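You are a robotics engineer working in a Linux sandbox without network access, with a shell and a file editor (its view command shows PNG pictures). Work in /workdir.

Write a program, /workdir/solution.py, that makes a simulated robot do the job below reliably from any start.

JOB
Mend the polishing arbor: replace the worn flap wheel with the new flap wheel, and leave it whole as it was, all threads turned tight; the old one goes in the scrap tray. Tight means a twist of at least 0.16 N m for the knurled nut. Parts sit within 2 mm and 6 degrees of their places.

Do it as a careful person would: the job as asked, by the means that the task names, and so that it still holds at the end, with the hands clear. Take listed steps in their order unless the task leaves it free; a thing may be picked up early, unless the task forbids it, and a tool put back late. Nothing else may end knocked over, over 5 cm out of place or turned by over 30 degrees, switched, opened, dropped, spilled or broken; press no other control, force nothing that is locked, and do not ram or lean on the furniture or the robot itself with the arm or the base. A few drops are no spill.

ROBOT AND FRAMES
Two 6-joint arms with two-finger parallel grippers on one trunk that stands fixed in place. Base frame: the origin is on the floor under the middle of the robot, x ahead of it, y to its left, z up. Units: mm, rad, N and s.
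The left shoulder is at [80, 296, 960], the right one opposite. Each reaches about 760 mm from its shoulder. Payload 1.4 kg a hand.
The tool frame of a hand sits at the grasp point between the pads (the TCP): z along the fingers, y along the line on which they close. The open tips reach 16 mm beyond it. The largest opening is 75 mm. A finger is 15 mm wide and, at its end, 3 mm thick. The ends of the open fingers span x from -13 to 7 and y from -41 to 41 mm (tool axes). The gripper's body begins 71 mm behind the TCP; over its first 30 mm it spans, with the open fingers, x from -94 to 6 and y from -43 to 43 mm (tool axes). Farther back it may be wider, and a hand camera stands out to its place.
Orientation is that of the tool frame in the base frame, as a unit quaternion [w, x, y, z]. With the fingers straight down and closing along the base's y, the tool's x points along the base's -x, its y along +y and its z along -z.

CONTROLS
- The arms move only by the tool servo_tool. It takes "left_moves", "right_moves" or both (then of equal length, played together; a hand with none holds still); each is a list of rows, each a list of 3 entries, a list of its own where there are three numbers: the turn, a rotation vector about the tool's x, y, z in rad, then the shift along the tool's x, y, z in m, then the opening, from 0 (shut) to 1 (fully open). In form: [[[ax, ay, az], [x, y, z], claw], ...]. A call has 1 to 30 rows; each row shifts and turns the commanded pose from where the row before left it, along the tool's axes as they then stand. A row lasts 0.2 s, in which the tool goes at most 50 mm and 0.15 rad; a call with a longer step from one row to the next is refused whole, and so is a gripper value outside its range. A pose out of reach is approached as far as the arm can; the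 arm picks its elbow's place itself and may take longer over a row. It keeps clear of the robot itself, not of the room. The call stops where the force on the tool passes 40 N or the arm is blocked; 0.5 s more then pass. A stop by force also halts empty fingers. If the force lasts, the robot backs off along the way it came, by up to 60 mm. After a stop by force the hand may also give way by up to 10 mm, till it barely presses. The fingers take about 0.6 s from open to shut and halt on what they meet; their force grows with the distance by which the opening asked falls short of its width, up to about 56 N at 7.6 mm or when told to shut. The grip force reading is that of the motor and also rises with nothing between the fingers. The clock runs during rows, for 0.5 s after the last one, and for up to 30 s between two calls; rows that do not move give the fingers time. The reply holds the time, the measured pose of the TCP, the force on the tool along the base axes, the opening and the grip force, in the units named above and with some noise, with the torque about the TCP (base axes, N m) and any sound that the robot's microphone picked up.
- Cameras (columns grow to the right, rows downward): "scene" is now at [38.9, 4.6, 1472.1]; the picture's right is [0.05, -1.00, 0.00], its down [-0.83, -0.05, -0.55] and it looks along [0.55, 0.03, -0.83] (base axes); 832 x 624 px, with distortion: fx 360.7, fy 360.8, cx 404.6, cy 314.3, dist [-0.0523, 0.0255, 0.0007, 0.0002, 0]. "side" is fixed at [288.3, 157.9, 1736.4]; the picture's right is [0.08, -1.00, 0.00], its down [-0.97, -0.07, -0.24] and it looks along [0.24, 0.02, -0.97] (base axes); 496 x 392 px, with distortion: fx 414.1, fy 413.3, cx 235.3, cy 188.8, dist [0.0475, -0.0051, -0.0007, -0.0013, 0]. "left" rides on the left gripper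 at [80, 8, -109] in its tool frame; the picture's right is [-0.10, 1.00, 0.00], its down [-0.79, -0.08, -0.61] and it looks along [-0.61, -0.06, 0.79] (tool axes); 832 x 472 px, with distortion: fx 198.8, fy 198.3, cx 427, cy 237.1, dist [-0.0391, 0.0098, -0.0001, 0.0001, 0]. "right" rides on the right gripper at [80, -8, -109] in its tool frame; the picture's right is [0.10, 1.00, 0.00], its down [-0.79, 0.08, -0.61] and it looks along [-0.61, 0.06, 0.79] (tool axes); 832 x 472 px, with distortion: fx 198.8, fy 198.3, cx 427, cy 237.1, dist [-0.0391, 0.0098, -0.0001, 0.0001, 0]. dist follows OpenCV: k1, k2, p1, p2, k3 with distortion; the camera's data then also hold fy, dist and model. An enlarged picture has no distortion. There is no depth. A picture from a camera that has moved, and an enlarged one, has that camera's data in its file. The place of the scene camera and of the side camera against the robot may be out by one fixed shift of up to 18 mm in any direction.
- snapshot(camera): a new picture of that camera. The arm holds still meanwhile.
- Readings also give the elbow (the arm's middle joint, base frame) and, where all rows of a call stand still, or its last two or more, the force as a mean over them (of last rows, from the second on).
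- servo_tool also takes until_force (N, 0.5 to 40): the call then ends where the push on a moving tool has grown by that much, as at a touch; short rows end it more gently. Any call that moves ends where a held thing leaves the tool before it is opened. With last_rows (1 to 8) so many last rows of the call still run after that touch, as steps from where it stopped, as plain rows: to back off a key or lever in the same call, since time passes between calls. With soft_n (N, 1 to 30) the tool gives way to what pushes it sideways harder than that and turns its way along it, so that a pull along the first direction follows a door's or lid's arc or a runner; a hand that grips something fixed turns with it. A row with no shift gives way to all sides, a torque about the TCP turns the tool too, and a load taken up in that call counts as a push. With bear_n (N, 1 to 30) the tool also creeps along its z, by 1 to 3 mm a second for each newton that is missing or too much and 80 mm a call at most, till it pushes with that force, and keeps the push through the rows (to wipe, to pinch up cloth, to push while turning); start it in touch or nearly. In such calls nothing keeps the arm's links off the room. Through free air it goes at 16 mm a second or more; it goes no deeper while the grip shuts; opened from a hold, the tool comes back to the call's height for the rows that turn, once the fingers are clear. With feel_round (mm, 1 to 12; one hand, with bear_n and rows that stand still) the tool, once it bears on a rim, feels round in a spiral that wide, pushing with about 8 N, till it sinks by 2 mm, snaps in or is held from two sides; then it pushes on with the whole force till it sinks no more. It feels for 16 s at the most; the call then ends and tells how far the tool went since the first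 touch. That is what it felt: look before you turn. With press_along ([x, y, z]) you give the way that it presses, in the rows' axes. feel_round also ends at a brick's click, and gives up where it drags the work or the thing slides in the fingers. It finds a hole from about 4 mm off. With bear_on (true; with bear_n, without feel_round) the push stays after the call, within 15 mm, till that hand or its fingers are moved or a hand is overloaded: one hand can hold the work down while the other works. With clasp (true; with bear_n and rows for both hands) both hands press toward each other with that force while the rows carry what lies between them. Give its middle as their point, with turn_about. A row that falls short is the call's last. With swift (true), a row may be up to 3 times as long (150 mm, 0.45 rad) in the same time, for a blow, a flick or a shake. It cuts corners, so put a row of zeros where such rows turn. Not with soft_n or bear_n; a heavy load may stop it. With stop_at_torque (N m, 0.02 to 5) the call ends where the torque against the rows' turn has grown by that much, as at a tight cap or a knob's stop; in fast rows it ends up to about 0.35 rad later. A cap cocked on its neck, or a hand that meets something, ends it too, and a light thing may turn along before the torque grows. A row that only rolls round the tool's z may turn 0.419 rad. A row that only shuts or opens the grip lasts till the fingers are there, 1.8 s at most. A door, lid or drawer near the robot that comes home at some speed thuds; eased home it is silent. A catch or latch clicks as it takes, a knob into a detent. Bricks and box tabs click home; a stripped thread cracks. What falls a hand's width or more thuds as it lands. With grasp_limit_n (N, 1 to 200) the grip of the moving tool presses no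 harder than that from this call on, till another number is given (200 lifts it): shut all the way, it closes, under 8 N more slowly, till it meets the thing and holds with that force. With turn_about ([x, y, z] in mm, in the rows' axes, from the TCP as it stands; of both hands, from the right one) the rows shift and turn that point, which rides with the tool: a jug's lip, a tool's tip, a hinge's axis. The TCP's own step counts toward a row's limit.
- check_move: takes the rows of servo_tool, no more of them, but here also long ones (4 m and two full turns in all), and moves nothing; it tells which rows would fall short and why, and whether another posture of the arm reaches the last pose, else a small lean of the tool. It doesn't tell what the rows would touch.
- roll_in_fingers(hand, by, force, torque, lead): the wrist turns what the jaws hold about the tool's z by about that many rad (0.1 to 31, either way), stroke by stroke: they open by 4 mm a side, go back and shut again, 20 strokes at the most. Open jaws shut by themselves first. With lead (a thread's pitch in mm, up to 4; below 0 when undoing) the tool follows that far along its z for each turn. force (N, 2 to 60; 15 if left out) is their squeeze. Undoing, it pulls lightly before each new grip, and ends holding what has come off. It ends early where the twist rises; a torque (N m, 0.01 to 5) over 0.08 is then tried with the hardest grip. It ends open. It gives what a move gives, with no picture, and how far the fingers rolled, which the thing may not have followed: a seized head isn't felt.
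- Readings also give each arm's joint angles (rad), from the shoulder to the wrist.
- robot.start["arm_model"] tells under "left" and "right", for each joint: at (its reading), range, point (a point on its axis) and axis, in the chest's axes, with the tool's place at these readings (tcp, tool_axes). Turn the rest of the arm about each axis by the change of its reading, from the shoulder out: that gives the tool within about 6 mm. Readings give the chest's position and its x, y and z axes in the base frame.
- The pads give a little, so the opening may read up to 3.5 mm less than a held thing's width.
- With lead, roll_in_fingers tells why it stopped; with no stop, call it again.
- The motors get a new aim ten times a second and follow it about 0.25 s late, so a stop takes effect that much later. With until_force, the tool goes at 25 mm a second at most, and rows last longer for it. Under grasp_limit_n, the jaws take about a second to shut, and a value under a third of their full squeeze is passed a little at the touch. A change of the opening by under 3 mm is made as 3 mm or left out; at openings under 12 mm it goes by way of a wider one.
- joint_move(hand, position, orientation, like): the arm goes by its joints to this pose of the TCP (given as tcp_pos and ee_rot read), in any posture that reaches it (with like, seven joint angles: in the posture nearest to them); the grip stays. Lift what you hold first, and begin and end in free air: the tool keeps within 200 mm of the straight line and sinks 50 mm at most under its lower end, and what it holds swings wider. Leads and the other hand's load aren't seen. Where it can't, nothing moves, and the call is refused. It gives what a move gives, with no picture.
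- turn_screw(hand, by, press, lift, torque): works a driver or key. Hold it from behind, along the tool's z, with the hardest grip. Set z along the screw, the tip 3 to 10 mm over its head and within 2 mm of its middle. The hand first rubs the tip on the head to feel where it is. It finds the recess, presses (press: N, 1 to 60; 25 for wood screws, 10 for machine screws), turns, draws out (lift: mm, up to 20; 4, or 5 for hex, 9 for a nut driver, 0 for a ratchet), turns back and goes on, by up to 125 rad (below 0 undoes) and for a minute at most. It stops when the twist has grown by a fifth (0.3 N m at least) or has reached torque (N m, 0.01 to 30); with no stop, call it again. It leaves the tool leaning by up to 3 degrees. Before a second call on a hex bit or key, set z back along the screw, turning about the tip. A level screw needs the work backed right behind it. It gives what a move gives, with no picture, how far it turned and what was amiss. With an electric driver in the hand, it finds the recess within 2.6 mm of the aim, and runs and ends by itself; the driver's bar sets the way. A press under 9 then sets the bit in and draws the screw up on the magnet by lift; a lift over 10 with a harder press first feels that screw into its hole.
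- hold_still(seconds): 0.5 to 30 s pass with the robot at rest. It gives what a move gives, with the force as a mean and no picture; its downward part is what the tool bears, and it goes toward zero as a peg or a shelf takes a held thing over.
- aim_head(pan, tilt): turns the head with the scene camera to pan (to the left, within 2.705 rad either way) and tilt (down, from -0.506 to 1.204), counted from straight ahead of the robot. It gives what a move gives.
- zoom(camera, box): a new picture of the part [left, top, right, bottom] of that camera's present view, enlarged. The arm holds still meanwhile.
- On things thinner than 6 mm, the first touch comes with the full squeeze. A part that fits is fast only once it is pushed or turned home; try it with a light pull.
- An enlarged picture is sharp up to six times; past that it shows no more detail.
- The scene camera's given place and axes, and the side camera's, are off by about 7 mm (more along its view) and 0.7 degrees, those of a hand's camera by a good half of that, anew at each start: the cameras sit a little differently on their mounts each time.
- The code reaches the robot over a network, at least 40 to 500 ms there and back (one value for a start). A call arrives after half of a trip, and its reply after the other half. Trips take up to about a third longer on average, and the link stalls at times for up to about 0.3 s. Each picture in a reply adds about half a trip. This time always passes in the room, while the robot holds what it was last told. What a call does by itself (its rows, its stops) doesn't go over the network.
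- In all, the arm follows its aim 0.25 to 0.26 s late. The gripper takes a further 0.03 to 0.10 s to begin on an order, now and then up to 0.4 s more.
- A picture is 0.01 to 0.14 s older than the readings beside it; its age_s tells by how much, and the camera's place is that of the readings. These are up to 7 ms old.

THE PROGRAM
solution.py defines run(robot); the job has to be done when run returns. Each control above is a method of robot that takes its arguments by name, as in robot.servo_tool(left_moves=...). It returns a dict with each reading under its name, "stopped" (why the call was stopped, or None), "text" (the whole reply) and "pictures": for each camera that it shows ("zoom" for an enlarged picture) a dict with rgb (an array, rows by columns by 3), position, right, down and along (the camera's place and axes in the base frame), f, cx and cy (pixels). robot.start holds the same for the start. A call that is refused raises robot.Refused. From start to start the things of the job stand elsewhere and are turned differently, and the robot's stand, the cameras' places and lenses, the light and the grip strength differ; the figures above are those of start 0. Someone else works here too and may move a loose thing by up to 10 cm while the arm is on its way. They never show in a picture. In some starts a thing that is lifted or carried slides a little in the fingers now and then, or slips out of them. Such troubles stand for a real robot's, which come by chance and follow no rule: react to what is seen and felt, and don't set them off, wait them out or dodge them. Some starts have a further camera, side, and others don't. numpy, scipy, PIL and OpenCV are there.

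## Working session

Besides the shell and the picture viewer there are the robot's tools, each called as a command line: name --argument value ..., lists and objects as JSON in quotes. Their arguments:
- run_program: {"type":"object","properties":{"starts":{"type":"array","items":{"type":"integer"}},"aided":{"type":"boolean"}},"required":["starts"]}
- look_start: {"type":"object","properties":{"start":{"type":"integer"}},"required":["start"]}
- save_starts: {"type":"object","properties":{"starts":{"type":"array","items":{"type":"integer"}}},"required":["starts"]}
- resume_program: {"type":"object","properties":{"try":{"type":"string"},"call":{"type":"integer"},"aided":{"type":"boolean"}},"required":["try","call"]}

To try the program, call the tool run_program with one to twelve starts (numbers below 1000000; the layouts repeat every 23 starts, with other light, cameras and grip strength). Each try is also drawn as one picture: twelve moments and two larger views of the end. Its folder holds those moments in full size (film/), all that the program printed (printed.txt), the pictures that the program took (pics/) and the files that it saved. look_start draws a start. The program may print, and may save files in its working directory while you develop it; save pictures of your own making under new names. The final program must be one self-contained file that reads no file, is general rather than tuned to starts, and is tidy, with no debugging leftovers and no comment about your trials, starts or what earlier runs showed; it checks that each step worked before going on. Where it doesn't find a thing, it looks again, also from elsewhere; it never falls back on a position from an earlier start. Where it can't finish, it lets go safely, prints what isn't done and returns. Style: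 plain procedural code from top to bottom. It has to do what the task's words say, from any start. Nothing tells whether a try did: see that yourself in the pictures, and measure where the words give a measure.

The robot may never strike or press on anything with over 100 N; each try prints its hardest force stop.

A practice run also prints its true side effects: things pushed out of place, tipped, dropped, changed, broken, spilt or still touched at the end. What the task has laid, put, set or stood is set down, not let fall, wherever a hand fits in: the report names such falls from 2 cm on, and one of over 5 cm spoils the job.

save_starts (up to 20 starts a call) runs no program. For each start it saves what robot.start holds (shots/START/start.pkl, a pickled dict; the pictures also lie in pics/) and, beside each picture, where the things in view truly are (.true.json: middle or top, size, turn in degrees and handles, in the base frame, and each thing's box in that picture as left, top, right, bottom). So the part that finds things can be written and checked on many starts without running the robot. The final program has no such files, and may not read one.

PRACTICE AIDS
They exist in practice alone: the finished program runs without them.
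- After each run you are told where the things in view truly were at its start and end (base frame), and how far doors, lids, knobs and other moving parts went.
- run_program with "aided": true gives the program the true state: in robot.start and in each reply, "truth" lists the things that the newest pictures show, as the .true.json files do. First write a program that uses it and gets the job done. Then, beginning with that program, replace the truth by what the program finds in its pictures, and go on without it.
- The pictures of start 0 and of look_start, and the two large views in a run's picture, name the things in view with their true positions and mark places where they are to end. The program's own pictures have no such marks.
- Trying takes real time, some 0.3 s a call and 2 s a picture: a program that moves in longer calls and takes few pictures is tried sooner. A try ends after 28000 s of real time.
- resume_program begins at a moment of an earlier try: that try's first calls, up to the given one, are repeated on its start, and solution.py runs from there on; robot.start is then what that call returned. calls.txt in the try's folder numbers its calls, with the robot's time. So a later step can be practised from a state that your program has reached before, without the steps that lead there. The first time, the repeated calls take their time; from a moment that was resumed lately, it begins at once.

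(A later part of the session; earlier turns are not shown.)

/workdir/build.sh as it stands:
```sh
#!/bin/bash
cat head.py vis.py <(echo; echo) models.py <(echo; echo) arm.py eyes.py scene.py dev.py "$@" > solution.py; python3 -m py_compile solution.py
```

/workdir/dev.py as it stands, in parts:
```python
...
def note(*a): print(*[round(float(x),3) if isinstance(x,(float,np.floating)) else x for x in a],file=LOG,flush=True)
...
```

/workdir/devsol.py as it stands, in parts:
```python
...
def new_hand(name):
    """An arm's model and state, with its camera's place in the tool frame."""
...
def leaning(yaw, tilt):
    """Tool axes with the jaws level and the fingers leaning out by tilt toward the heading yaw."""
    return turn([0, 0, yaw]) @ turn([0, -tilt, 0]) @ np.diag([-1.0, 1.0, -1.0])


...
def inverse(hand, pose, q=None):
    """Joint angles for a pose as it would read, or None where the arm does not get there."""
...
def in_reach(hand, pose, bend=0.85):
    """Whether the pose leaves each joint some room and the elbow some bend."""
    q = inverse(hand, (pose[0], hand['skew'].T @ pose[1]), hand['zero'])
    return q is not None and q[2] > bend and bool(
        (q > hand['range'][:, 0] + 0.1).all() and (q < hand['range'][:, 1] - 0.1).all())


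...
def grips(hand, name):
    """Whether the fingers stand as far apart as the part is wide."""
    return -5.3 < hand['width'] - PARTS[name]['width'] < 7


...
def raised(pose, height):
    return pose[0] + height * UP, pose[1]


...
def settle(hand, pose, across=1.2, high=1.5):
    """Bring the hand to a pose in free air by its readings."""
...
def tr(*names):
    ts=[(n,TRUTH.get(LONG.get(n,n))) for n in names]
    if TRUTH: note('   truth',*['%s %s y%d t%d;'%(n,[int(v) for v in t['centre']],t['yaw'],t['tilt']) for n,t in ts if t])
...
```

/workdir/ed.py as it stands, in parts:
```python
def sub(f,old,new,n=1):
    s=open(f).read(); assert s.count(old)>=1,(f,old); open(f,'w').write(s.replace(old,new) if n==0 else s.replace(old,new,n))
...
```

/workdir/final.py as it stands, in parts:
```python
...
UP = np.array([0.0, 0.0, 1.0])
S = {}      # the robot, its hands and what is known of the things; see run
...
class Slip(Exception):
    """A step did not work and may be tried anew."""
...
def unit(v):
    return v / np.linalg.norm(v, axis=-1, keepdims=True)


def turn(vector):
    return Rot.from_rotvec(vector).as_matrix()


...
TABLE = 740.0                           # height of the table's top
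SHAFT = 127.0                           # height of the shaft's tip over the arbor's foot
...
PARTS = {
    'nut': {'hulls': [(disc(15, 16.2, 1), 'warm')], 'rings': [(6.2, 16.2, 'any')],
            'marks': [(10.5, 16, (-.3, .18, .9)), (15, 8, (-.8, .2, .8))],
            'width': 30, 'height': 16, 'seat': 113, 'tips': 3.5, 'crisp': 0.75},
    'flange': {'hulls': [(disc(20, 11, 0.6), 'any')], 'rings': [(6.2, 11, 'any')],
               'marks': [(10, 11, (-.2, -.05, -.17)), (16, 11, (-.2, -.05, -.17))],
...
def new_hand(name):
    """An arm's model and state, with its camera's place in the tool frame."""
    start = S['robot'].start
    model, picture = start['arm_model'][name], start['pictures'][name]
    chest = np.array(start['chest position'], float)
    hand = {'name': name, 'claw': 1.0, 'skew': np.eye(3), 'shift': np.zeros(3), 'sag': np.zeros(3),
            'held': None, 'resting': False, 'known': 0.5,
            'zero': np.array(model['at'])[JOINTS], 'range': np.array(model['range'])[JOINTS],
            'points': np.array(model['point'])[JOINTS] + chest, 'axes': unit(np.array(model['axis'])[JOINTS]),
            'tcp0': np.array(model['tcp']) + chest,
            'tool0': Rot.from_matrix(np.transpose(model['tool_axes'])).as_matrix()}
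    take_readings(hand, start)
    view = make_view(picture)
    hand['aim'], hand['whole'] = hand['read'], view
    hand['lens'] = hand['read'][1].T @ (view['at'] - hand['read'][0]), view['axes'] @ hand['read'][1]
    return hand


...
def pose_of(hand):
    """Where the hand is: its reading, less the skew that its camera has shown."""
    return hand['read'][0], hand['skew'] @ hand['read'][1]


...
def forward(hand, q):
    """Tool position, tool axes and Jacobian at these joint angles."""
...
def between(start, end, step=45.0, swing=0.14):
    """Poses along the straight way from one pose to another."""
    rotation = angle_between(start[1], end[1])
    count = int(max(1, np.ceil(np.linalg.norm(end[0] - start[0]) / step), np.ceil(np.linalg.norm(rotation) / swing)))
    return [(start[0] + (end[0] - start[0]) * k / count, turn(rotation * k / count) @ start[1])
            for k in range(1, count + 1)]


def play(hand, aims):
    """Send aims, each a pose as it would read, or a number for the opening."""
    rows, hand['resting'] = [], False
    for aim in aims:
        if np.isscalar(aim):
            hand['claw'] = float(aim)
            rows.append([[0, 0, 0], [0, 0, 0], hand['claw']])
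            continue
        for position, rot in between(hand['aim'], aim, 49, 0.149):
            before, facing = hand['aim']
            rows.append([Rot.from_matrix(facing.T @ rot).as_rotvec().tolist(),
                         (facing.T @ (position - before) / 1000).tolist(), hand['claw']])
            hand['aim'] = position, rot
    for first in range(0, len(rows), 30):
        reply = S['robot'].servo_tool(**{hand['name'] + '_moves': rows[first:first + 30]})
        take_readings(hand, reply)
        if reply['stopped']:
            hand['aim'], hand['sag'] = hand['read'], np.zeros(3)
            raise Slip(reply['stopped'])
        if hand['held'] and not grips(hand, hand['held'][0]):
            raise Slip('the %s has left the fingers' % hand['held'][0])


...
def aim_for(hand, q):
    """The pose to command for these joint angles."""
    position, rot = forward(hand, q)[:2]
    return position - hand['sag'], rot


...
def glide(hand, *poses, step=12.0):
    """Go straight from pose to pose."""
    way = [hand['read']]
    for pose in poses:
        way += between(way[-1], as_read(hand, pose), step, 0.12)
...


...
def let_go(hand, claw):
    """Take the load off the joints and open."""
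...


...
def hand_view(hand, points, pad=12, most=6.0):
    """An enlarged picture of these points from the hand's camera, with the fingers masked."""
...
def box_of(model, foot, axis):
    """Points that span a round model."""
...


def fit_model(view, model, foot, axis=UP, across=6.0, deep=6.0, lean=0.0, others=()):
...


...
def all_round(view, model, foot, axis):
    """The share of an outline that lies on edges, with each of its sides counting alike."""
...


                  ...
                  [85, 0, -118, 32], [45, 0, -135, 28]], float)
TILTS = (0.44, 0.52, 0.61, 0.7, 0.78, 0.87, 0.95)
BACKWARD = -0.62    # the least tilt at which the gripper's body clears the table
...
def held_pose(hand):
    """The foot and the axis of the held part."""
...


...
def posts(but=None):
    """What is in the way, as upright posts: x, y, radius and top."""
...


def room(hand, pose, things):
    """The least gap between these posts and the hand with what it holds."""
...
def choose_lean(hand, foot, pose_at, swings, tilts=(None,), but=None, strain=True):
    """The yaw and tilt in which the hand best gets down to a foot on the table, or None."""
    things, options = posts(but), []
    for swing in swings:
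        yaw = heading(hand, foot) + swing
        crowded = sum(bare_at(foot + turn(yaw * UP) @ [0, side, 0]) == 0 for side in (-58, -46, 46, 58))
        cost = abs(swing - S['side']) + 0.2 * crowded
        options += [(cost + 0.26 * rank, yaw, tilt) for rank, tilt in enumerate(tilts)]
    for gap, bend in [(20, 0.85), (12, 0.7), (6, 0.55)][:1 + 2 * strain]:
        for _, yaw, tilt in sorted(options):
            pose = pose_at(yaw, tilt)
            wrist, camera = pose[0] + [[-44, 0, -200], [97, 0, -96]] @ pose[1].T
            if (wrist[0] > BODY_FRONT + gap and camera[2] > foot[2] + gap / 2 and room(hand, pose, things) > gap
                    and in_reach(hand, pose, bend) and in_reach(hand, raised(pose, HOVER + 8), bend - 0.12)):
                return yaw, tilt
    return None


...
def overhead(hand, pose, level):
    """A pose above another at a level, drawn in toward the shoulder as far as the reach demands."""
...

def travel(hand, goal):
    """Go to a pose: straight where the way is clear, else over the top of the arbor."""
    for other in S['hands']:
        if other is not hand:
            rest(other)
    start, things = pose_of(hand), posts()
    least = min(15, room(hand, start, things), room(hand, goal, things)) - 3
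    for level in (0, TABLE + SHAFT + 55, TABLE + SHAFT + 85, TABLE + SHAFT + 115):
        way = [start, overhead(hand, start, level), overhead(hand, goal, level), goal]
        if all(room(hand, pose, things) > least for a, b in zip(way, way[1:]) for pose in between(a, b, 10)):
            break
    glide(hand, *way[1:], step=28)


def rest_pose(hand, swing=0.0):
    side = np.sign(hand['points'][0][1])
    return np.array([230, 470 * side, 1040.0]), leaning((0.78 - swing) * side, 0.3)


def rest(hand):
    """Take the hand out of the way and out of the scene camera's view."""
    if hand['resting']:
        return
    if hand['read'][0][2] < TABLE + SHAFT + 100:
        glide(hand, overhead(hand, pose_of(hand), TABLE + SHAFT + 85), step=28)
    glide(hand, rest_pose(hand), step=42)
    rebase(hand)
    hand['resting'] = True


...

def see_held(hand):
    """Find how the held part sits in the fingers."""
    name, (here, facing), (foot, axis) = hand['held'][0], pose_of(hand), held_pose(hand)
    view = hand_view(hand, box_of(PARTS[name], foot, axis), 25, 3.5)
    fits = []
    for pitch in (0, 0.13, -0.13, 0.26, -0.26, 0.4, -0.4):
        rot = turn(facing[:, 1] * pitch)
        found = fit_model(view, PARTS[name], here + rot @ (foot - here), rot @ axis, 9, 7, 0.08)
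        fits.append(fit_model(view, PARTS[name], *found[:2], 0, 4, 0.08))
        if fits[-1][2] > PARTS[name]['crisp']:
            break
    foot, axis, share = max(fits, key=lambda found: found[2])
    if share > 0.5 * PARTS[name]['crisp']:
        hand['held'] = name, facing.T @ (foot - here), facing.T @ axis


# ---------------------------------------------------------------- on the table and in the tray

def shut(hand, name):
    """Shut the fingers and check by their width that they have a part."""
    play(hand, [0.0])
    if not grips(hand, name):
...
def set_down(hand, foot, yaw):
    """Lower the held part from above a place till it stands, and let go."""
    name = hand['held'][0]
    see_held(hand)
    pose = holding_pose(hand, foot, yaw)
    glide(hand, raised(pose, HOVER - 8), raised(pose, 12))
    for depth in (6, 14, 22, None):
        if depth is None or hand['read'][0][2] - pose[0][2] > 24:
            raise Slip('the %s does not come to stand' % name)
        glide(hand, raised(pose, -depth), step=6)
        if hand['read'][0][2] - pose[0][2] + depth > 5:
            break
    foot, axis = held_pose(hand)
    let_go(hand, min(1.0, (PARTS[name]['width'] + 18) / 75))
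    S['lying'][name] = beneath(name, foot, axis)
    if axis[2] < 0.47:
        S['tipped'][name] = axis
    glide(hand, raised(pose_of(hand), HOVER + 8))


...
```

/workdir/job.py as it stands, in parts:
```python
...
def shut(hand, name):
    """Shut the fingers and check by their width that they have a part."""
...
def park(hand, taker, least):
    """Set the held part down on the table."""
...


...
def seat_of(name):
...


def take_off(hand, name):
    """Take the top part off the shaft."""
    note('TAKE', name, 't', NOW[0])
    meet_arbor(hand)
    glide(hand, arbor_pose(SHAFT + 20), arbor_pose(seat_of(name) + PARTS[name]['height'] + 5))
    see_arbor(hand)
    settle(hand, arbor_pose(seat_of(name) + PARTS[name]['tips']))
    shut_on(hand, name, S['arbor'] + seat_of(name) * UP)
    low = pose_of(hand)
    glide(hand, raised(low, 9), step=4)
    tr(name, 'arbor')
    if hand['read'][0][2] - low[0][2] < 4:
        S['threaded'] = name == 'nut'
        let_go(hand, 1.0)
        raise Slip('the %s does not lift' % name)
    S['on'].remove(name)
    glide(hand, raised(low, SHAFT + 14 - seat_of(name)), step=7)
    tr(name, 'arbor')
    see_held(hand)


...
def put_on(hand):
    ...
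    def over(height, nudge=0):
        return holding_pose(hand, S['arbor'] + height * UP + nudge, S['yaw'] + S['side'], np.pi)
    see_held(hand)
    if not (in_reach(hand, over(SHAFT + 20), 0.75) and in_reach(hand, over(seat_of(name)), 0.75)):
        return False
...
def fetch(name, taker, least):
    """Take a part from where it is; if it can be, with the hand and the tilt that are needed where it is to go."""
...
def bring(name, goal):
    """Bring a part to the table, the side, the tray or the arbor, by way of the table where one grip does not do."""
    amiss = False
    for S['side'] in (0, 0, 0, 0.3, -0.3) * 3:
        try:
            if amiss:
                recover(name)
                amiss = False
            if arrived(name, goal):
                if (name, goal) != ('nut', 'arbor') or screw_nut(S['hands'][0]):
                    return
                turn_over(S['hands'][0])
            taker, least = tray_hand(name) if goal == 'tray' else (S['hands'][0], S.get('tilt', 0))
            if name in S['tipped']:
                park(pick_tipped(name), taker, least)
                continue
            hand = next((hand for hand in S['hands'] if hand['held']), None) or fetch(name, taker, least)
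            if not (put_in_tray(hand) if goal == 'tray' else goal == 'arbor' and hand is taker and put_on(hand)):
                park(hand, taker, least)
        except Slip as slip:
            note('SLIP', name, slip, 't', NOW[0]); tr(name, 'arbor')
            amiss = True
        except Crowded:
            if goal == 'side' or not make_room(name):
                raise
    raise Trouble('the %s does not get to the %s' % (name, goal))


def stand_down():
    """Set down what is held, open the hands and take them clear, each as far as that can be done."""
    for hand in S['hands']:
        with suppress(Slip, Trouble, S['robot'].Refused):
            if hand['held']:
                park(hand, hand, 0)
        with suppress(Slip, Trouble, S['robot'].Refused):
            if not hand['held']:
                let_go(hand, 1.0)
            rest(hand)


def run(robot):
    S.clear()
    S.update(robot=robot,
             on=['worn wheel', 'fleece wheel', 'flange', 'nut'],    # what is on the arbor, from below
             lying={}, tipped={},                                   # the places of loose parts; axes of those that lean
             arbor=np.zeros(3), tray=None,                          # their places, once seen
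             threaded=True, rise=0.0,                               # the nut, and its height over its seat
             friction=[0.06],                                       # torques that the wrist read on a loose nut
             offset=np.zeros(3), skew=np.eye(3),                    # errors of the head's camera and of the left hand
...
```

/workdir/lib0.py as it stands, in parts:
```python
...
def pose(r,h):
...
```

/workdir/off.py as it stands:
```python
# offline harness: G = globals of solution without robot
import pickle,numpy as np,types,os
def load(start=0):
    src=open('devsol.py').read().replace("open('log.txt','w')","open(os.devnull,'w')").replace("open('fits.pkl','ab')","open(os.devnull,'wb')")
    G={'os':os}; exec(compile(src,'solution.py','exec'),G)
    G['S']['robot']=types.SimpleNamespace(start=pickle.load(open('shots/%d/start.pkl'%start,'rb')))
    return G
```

```bash
cd /workdir && cat > t40.py <<'EOF'
import off,numpy as np
G=off.load(255); globals().update({k:v for k,v in G.items() if not k.startswith('__')})
h=new_hand('left'); print(h['range'],h['points'])
for t in (-0.6,-0.3,0,0.3,0.6,0.9):
  for z in (800,900,1000):
    for r in range(100,500,5):
        q=inverse(h,(np.array([60+r,300,z*1.]),leaning(0,t)),h['zero'])
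        if q is not None and q[2]<h['range'][2,1]-0.1: print('tilt',t,'z',z,'min r',r,'cam',round((np.array([r,0,0])+leaning(0,t)@[85,0,-118])[0]),q); break
EOF
python3 t40.py; grep -B12 -A3 "approached" runs/034_start310/log.txt | cut -c1-170 | head -40
```

```text
[[-2.58  3.02]
 [-1.54  2.06]
 [ 0.03  3.05]
 [-1.54  1.54]
 [ 0.03  3.11]
 [-2.06  2.06]] [[  60.1  300.1  919.3]
 [  74.6  313.8  960.2]
 [  86.3  325.  1223.7]
 [ 268.9  498.2 1241.2]
 [ 298.   525.8 1167.5]
 [ 269.3  499.1 1131.9]]
tilt -0.6 z 800 min r 100 cam 96 [0.   0.5  2.36 0.88 1.57 0.  ]
tilt -0.6 z 900 min r 100 cam 96 [0.   0.18 2.25 1.31 1.57 0.  ]
tilt -0.6 z 1000 min r 100 cam 96 [0.   0.02 2.   1.73 1.57 0.  ]
tilt -0.3 z 800 min r 100 cam 54 [0.   0.17 2.58 0.69 1.57 0.  ]
tilt -0.3 z 900 min r 100 cam 54 [ 0.   -0.14  2.38  1.2   1.57  0.  ]
tilt -0.3 z 1000 min r 100 cam 54 [ 0.   -0.23  2.04  1.63  1.57  0.  ]
tilt 0 z 800 min r 100 cam 15 [ 0.   -0.21  2.8   0.55  1.57  0.  ]
tilt 0 z 900 min r 100 cam 15 [ 0.   -0.48  2.51  1.12  1.57  0.  ]
tilt 0 z 1000 min r 100 cam 15 [ 0.   -0.49  2.11  1.52  1.57  0.  ]
tilt 0.3 z 800 min r 125 cam 9 [ 0.   -0.51  2.95  0.4   1.57  0.  ]
tilt 0.3 z 900 min r 100 cam -16 [ 0.   -0.87  2.63  1.08  1.57  0.  ]
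tilt 0.3 z 1000 min r 100 cam -16 [ 0.   -0.77  2.2   1.41  1.57  0.  ]
tilt 0.6 z 800 min r 210 cam 73 [ 0.   -0.29  2.95 -0.12  1.57  0.  ]
tilt 0.6 z 900 min r 100 cam -37 [ 0.   -1.3   2.74  1.1   1.57  0.  ]
tilt 0.6 z 1000 min r 100 cam -37 [ 0.   -1.07  2.31  1.3   1.57  0.  ]
tilt 0.9 z 800 min r 290 cam 145 [ 0.    0.11  2.95 -0.81  1.57  0.  ]
tilt 0.9 z 900 min r 100 cam -45 [-0.04 -1.78  2.8   1.22  1.54 -0.03]
tilt 0.9 z 1000 min r 100 cam -45 [-0.04 -1.4   2.43  1.21  1.54 -0.03]
   fit#1060 [ 299.72 -104.02  806.5 ] -> [ 299.7  -103.97  806.47] [-22.46  -2.31] 0.811
held fleece wheel [-8.03  0.11 11.76] [ 0.85 -0.03 -0.52] 0.811
   . 670.4 r [ 298.8 -104.   776.9] lag [ 0.4 -0.2  2.9] [ 0.4 -0.   0.2] w 54.7 F [-3.1 -1.6  0.7] M [0.02 0.05 0.  ]  
   . 671.7 r [ 302.1 -103.7  762.3] lag [-0.6 -0.8  5.2] [-0.   0.1  0.7] w 54.7 F [-3.2 -1.4  1.7] M [-0.01  0.05  0.04]  
   . 672.8 r [ 298.6 -103.   761.3] lag [ 3.3  1.4 13.3] [ 0.7 -0.2  0.1] w 54.7 F [0.3 0.3 4.4] M [-0.01  0.03  0.07]  
   . 674.0 r [ 299.  -103.   762.5] lag [-0.5 -0.4 -1.3] [ 0. -0. -0.] w 54.7 F [-3.  -0.7  0.4] M [ 0.01 -0.02 -0.04]  
   . 675.1 r [ 299.2 -103.2  762.5] lag [-0.3 -0.6 -1.3] [ 0. -0. -0.] w 73.8 F [-1.3 -1.6 -0.3] M [ 0.02 -0.01 -0.03]  
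   . 676.8 r [ 302.5 -101.7  823.6] lag [-1.1 -0.7 -7.5] [-0.3  0.7 -0.1] w 73.8 F [ 2.1  0.1 -1.6] M [ 0.03  0.   -0.03]  
PUT fleece wheel [ 298.12 -103.36  747.07] t 676.8
   truth fleece wheel [295, -102, 750] y128 t180;
PICK left fleece wheel (np.float64(-1.464348574958236), 0.44) t 676.8
   . 677.8 l [ 229.6  469.2 1040.5] lag [ 0.   0.1 -0.1] [ 0.  -0.1  0.1] w 74.6 F [0.  0.2 0.9] M [ 0.    0.   -0.02]  
   . 679.4 r [ 276.4 -121.8  893. ] lag [ 22.2  21.2 -64.6] [ 0.2 -0.1 -0.4] w 73.8 F [ 0.3  1.3 -0.3] M [ 0.03 -0.07 -0.06]  {'right hand out of reach, approached as far
   . 682.3 r [ 250.4 -454.   979.9] lag [ 17.  19. -66.] [ 0.9  1.5 -0.2] w 73.8 F [ 0.3  1.  -3. ] M [-0.02 -0.04 -0.08]  
   . 683.2 r [ 250.3 -454.4  980.4] lag [-0.1 -0.4  0.5] [-0.2 -0.2 -0.1] w 73.8 F [ 0.7 -0.4  0.8] M [-0.01  0.01  0.01]  
   . 688.8 l [293.2 -99.7 811.8] lag [1.4 1.7 2.1] [-0.3 -0.5  0.9] w 74.6 F [-1.9  4.   0.2] M [-0.05 -0.02  0.03]  
```

```bash
cd /workdir && mkdir -p bak39 && cp head.py vis.py models.py arm.py eyes.py scene.py dev.py job.py final.py bak39/ && cat > e9.py <<'EOF'
from ed import sub,between
between('job.py','def see_held(hand):','# ---------------------------------------------------------------- on the table and in the tray','''def see_held(hand):
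    """Find how the held part sits in the fingers, in which it may have slid down or swung."""
    name, (here, facing), (foot, axis) = hand['held'][0], pose_of(hand), held_pose(hand)
    part = PARTS[name]
    view = hand_view(hand, box_of(part, foot, axis), 25, 3.5)
    fits = []
    for doubt, slide, swing in sorted((1.2 * a + abs(b), 12 * a, 0.13 * b) for a in range(3) for b in range(3, -4, -1)):
        rot = turn(facing[:, 1] * swing)
        found = fit_model(view, part, here + rot @ (foot - here) - slide * UP, rot @ axis, 9, 7, 0.08)
        found = fit_model(view, part, *found[:2], 0, 4, 0.08)
        share = (found[2] + all_round(view, part, *found[:2])) / 2
        fits.append((*found[:2], share - 0.015 * doubt))
        if share > 0.95 * part['crisp']:
            break
    foot, axis, share = max(fits, key=lambda found: found[2])
    if share > 0.5 * part['crisp']:
        hand['held'] = name, facing.T @ (foot - here), facing.T @ axis
    note('held', *hand['held'], share)


''')
sub('job.py','''    """Lower the held part from above a place till it stands, and let go."""''',
'''    """Lower the held part from above a place till it stands, and let go.

    A touch that comes too early is doubted at first, and believed the more often it comes."""''')
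sub('job.py','''        if depth is None or hand['read'][0][2] - pose[0][2] > 24:
''','''        if depth is None or hand['read'][0][2] - pose[0][2] > 24 + 12 * hand['doubts']:
            hand['doubts'] += 1
''')
sub('job.py','''    foot, axis = held_pose(hand)
    let_go(hand, min(1.0''','''    (foot, axis), hand['doubts'] = held_pose(hand), 0
    let_go(hand, min(1.0''')
sub('arm.py',"'known': 0.5,","'known': 0.5, 'doubts': 0,")
between('job.py','def travel(hand, goal):','def rest_pose','''def skirting(hand, poses, step):
    """Steps from pose to pose, which bow out where the camera would come too near to the shoulder."""
    way = [pose for a, b in zip(poses, poses[1:]) for pose in between(a, b, step, 0.12)]
    for k, (position, rot) in enumerate(way[:-1]):
        outward = unit((position - hand['points'][0]) * [1, 1, 0])
        way[k] = position + max(100 - (position + rot @ CAMERA - hand['points'][0]) @ outward, 0) * outward, rot
    return way


def go_by(hand, poses, step):
    """Go a long way, and check that the hand gets to its end."""
    glide(hand, *skirting(hand, poses, step), step=49)
    if np.linalg.norm(hand['read'][0] - poses[-1][0]) > 60:
        raise Slip('the arm falls short')


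def travel(hand, goal):
    """Go to a pose: straight where the way is clear, else over the top of the arbor."""
    for other in S['hands']:
        if other is not hand:
            rest(other)
    start, things = pose_of(hand), posts()
    least = min(15, room(hand, start, things), room(hand, goal, things)) - 3
    for level in (0, TABLE + SHAFT + 55, TABLE + SHAFT + 85, TABLE + SHAFT + 115):
        way = [start, overhead(hand, start, level), overhead(hand, goal, level), goal]
        if all(room(hand, pose, things) > least for pose in skirting(hand, way, 10)):
            break
    go_by(hand, way, 28)


''')
sub('job.py','''    glide(hand, rest_pose(hand), step=42)
''','''    go_by(hand, [pose_of(hand), rest_pose(hand)], 42)
''')
sub('job.py','''TILTS = (''','''CAMERA = np.array([97, 0, -96.0])       # the camera's outer edge in the tool frame
TILTS = (''')
sub('job.py',"[[-44, 0, -200], [97, 0, -96]] @ pose[1].T","[[-44, 0, -200], CAMERA] @ pose[1].T")
sub('arm.py','''    """The pose to command for these joint angles."""
    position, rot = forward(hand, q)[:2]''','''    """The pose to command for these joint angles, as far as the joints go."""
    position, rot = forward(hand, np.clip(q, *(hand['range'] + [0.04, -0.04]).T))[:2]''')
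sub('arm.py','''        if reply['stopped']:
            hand['aim'], hand['sag'] = hand['read'], np.zeros(3)
            raise Slip(reply['stopped'])''','''        if reply['stopped'] or 'out of reach' in reply['text']:
            hand['aim'], hand['sag'] = hand['read'], np.zeros(3)
            raise Slip(reply['stopped'] or 'the arm falls short')''')
EOF
cat ed.py; python3 e9.py && grep -n "def go_by" -A6 job.py
```

```text
def sub(f,old,new,n=1):
    s=open(f).read(); assert s.count(old)>=1,(f,old); open(f,'w').write(s.replace(old,new) if n==0 else s.replace(old,new,n))
def between(f,a,b,new):
    s=open(f).read(); i=s.index(a); j=s.index(b,i); open(f,'w').write(s[:i]+new+s[j:])
157:def go_by(hand, poses, step):
158-    """Go a long way, and check that the hand gets to its end."""
159-    glide(hand, *skirting(hand, poses, step), step=49)
160-    if np.linalg.norm(hand['read'][0] - poses[-1][0]) > 60:
161-        raise Slip('the arm falls short')
162-
163-
```

```bash
cd /workdir && cat > e10.py <<'EOF'
from ed import sub,between
between('job.py','def go_by(','def travel(','')
sub('job.py',"    go_by(hand, way, 28)\n","    glide(hand, *skirting(hand, way, 28), step=45)\n")
sub('job.py',"    go_by(hand, [pose_of(hand), rest_pose(hand)], 42)\n","    glide(hand, *skirting(hand, [pose_of(hand), rest_pose(hand)], 42), step=45)\n")
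between('job.py','def stand_down():','def run(robot)','''def stand_down():
    """Set down what is held, open the hands and take them clear, each as far as that can be done."""
    for hand in S['hands']:
        for S['side'] in (0, 0.3, -0.3):
            with suppress(Slip, Trouble, S['robot'].Refused):
                if hand['held'] and grips(hand, hand['held'][0]):
                    park(hand, hand, 0)
        with suppress(Slip, Trouble, S['robot'].Refused):
            if not (hand['held'] and grips(hand, hand['held'][0])):
                hand['held'] = None
                let_go(hand, 1.0)
            rest(hand)


''')
EOF
python3 e10.py && cat > exp11.py <<'EOF'
def run(robot):
    S.clear(); S.update(robot=robot,on=[],lying={},tipped={},arbor=np.array([451,165,740.]),tray=np.array([535,-110,740,0.]),rise=0)
    S['on']=['worn wheel', 'fleece wheel', 'flange', 'nut']
    S['hands'] = new_hand('left'), new_hand('right')
    for h in S['hands']: rest(h)
    for k,x,y,z,yaw,tilt in ((0,270,-25,850,-1.3,0.9),(0,327,-25,814,-1.5,0.9),(0,300,-100,800,-1.46,0.44),(1,300,-103,800,0.7,-0.62),(1,330,-150,800,0.3,-0.62),(1,320,120,800,1.2,0.5),(0,400,300,800,0,-0.62),(0,330,420,800,1.5,0.6)):
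        hand=S['hands'][k]
        goal=np.array([x,y,z*1.]),leaning(yaw,tilt)
        try:
            travel(hand,goal); print(k,goal[0],'read',hand['read'][0],hand['q'],end=' ')
            rest(hand); print('  rest',hand['read'][0])
        except Slip as e:
            print('ERR',repr(e),hand['read'][0],hand['q'])
            rest(hand); print('  rest',hand['read'][0])
EOF
./build.sh job.py exp11.py
```

```text
(no output)
```

run_program --starts '[0]'

```text
start 0: the program ran to its end; ended at 103 s after 36 calls; force stops 0; side effects: none; picture: runs/043_start0/film.png
truly, at the start (base frame, mm): polishing arbor middle [451.0, 165.0, 804.0], turned -92.0 degrees; new flap wheel middle [591.0, 58.0, 755.0], turned 146.0 degrees; fleece wheel middle [451.0, 165.0, 832.0], turned -92.0 degrees; arbor flange middle [451.0, 165.0, 847.0], turned -92.0 degrees; knurled nut middle [451.0, 165.0, 861.0], turned -92.0 degrees; worn flap wheel middle [451.0, 165.0, 807.0], turned -92.0 degrees; scrap tray top [535.0, -110.0, 744.0], turned -90.0 degrees; scrap tray middle [535.0, -110.0, 757.0], turned -90.0 degrees; small flap wheel middle [555.0, -260.0, 750.0], turned -103.0 degrees
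truly, at the end (base frame, mm): polishing arbor middle [451.0, 165.0, 804.0], turned -92.0 degrees; new flap wheel middle [591.0, 58.0, 755.0], turned 146.0 degrees; fleece wheel middle [451.0, 165.0, 832.0], turned -92.0 degrees; arbor flange middle [451.0, 165.0, 847.0], turned -92.0 degrees; knurled nut middle [451.0, 165.0, 861.0], turned -92.0 degrees; worn flap wheel middle [451.0, 165.0, 807.0], turned -92.0 degrees; scrap tray top [535.0, -110.0, 744.0], turned -90.0 degrees; polishing compound bar middle [475.0, 580.0, 750.0], turned -79.0 degrees
0 [270. -25. 850.] read [269.8 -23.5 848.5] [ 0.89  0.16  2.47 -0.34  1.26 -0.26]   rest [ 231.3  470.3 1038.4]
0 [327. -25. 814.] read [328.2 -25.3 811.8] [ 0.71  0.44  2.25 -0.27  0.99 -0.56]   rest [ 230.9  469.6 1038. ]
0 [ 300. -100.  800.] read [299.  -99.7 799.6] [ 1.    0.7   1.63  0.42  1.38 -0.42]   rest [ 230.4  470.7 1039.6]
1 [ 300. -103.  800.] read [305.4 -97.3 796. ] [ 0.69  1.12  1.11  1.5   1.58 -0.01]   rest [ 232.6 -471.7 1037. ]
1 [ 330. -150.  800.] read [ 331.8 -151.5  798.7] [0.44 1.09 1.17 1.48 1.49 0.12]   rest [ 230.1 -469.2 1040.2]
1 [320. 120. 800.] read [319.1 119.5 800.4] [ 1.    0.74  1.58  0.33  1.48 -0.17]   rest [ 230.8 -472.8 1038.4]
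0 [400. 300. 800.] read [434.9 299.4 769.5] [ 0.    1.27  0.82  1.48  1.57 -0.  ]   rest [ 227.4  470.  1038.9]
0 [330. 420. 800.] read [329.8 420.  800.7] [-0.23  0.24  2.37  0.34  2.14  1.2 ]   rest [ 229.7  469.7 1038.5]
```

```bash
cd /workdir && cat > e11.py <<'EOF'
from ed import sub,between
between('job.py','def overhead(','def skirting(','''def overhead(hand, pose, level):
    """A pose above another at a level, drawn in toward the shoulder and straightened as far as the reach demands."""
    position, rot = raised(pose, max(level - pose[0][2], 0))
    inward = unit((hand['points'][0] - position) * [1, 1, 0])
    for _ in range(10):
        if in_reach(hand, (position, rot), 0.55):
            break
        position, rot = position + 6 * inward, turn(0.06 * (rot[:, 2] @ inward > 0) * np.cross(UP, inward)) @ rot
    return position, rot


''')
EOF
python3 e11.py && ./build.sh job.py && cp solution.py devsol.py && cat > t41.py <<'EOF'
import off,numpy as np
G=off.load(255); globals().update({k:v for k,v in G.items() if not k.startswith('__')})
h=new_hand('right')
for p,yaw,t in (((300,-103,762),0.7,-0.62),((330,-150,770),0.3,-0.5),((600,-100,770),0.3,0.44)):
    pose=np.array(p,float),leaning(yaw,t)
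    for lv in (922,982):
        o=overhead(h,pose,lv); print(p,lv,o[0],np.arccos(-o[1][2,2]).round(2),in_reach(h,o,0.55),inverse(h,o,h['zero']))
EOF
python3 t41.py; python3 t35.py; cat rs.sh dr.sh
```

```text
(300, -103, 762) 922 [ 272.17 -125.84  922.  ] 0.26 True [ 0.69  0.44  1.59  1.37  1.58 -0.01]
(300, -103, 762) 982 [ 258.26 -137.26  982.  ] 0.08 True [ 0.69  0.18  1.64  1.4   1.58 -0.  ]
(330, -150, 770) 922 [ 309.02 -161.65  922.  ] 0.27 True [0.44 0.47 1.55 1.38 1.49 0.12]
(330, -150, 770) 982 [ 293.28 -170.39  982.  ] 0.12 True [0.43 0.21 1.6  1.4  1.48 0.11]
(600, -100, 770) 922 [ 577.49 -108.33  922.  ] 0.44 True [0.36 1.01 0.57 1.12 1.6  0.05]
(600, -100, 770) 982 [ 549.36 -118.75  982.  ] 0.44 True [0.36 0.88 0.57 1.25 1.6  0.05]
fingers left [ 5.45 -0.98 -2.18] 0.7083333333333334
233 [522.4  170.45 851.31] tilt 0.48 held worn wheel [18.99  1.26 50.06] [-0.44 -0.01 -0.9 ] 0.5683043021516017
239 [522.62 172.83 821.25] tilt 0.47 held worn wheel [ 4.28 -0.47 22.9 ] [-0.42  0.   -0.91] 0.4917968690328295
242 [522.82 173.59 909.55] tilt 0.46 held worn wheel [12.79 -0.73 43.41] [-0.4   0.   -0.92] 0.5998894879247054
244 [323.28 -25.75 823.88] tilt 0.83 held worn wheel [12.58 -0.72 43.89] [-0.38  0.   -0.93] 0.48909250571423535
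259 [327.67 -25.51 813.62] tilt 0.89 held worn wheel [11.69 -0.34 38.24] [-0.29  0.03 -0.96] 0.42933147587081877
273 [325.33 -25.88 811.8 ] tilt 0.9 held worn wheel [12.98 -0.81 43.78] [-0.39  0.01 -0.92] 0.531135504516594
329 [264.25 262.55 941.69] tilt 0.59 held worn wheel [14.09 -0.71 42.85] [-0.44  0.   -0.9 ] 0.6251275629671398
336 [251.98 267.49 833.06] tilt 0.6 held worn wheel [15.37 -0.1  41.42] [-0.43  0.   -0.9 ] 0.41743165109066915
[ 6.56  0.   22.94] [-0.43  0.   -0.9 ]
#!/bin/bash
for d in runs/$1_start*; do s=${d##*/}; echo "== $s $(head -c 300 $d/printed.txt)"; ./lg.sh $s | grep "SLIP\|TROUBLE\|DONE" | sed 's/stopped in row/row/; s/; the commanded.*one//' | cut -c1-130; ./lg.sh $s | grep "^twist" | tail -6 | awk '{printf "%s ", $2} END {print "dragged", $3}'; done
#!/bin/bash
for d in runs/$1*; do s=${d##*/}; echo "== $s"; ./lg.sh $s | grep "^DROP\|^LANDED\|^SLIP\|^TROUBLE\|^DONE\|^TURN" | grep -v "forced" | sed 's/array//g; s/np.float64//g; s/stopped in row/row/; s/; the commanded.*one//; s/ t [0-9.]*$//; s/ arbor \[.*//; s/\([0-9][0-9]\)\.[0-9]*/\1/g; s/[][(),]//g; s/ wheel//g; s/  */ /g' | cut -c1-100 | awk '/^DROP/{printf "%s -> ",$0;next} /^LANDED/{$1="";$2=""} {print}' | uniq -c | sed 's/^ *1 //'; done
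```

View /workdir/v/a.png

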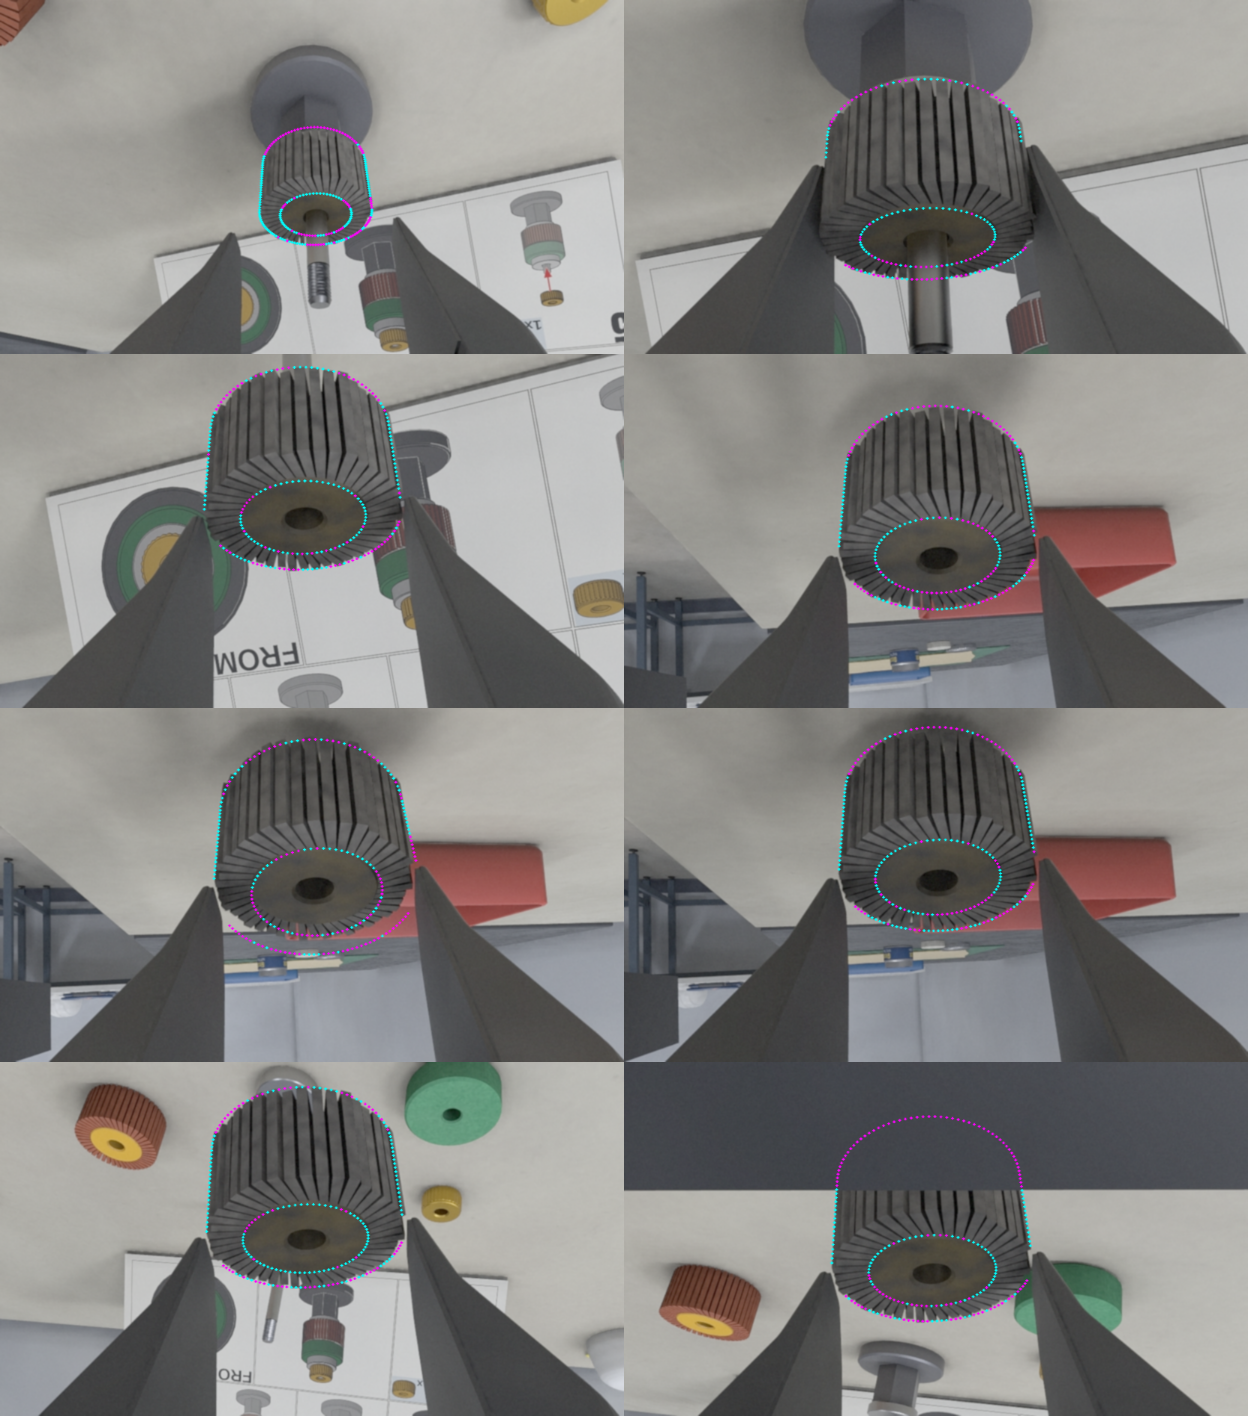

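```bash
cd /workdir && cat > e12.py <<'EOF'
from ed import sub,between
sub('job.py','''    glide(hand, raised(low, SHAFT + 14 - seat_of(name)), step=7)
    tr(name, 'arbor')
    see_held(hand)
''','''    lift = SHAFT + 14 - seat_of(name)
    for _ in range(3):
        glide(hand, raised(low, lift), step=7)
        see_held(hand)
        clear = held_pose(hand)[0][2] - S['arbor'][2] - SHAFT
        note('clear', clear); tr(name, 'arbor')
        if clear > 6:
            return
        lift += 14 - clear
    raise Slip('the %s does not come clear of the shaft' % name)
''')
sub('job.py','''S['yaw'] + S['side'], np.pi)
    see_held(hand)
''','''S['yaw'] + S['side'], np.pi)
''')
sub('job.py','''or fetch(name, taker, least)
            if not''','''or fetch(name, taker, least)
            see_held(hand)
            if not''')
EOF
python3 e12.py && cat > exp12.py <<'EOF'


_glide=glide; HIGH={'worn wheel':19,'new wheel':17,'fleece wheel':10}; ONCE=set()
def glide(hand,*poses,step=12.0):
    held=hand['held']
    if held and held[0] in HIGH and len(poses)==1 and poses[0][0][2]-hand['read'][0][2]>30 and (held[0],held[0] in S.get('done_off',[])) not in ONCE and (held[0]!='fleece wheel' or 'new wheel' in S['on']):
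        ONCE.add((held[0],False)); d=HIGH[held[0]]
        on_shaft=hand['read'][0][2]>800
        let_go(hand,1.0); settle(hand,raised(pose_of(hand),d-9*on_shaft),2); shut(hand,held[0]); hand['held']=held; note('FORCED SLIDE',held[0],d)
    _glide(hand,*poses,step=step)
EOF
./build.sh job.py exp12.py
```

```text
(no output)
```

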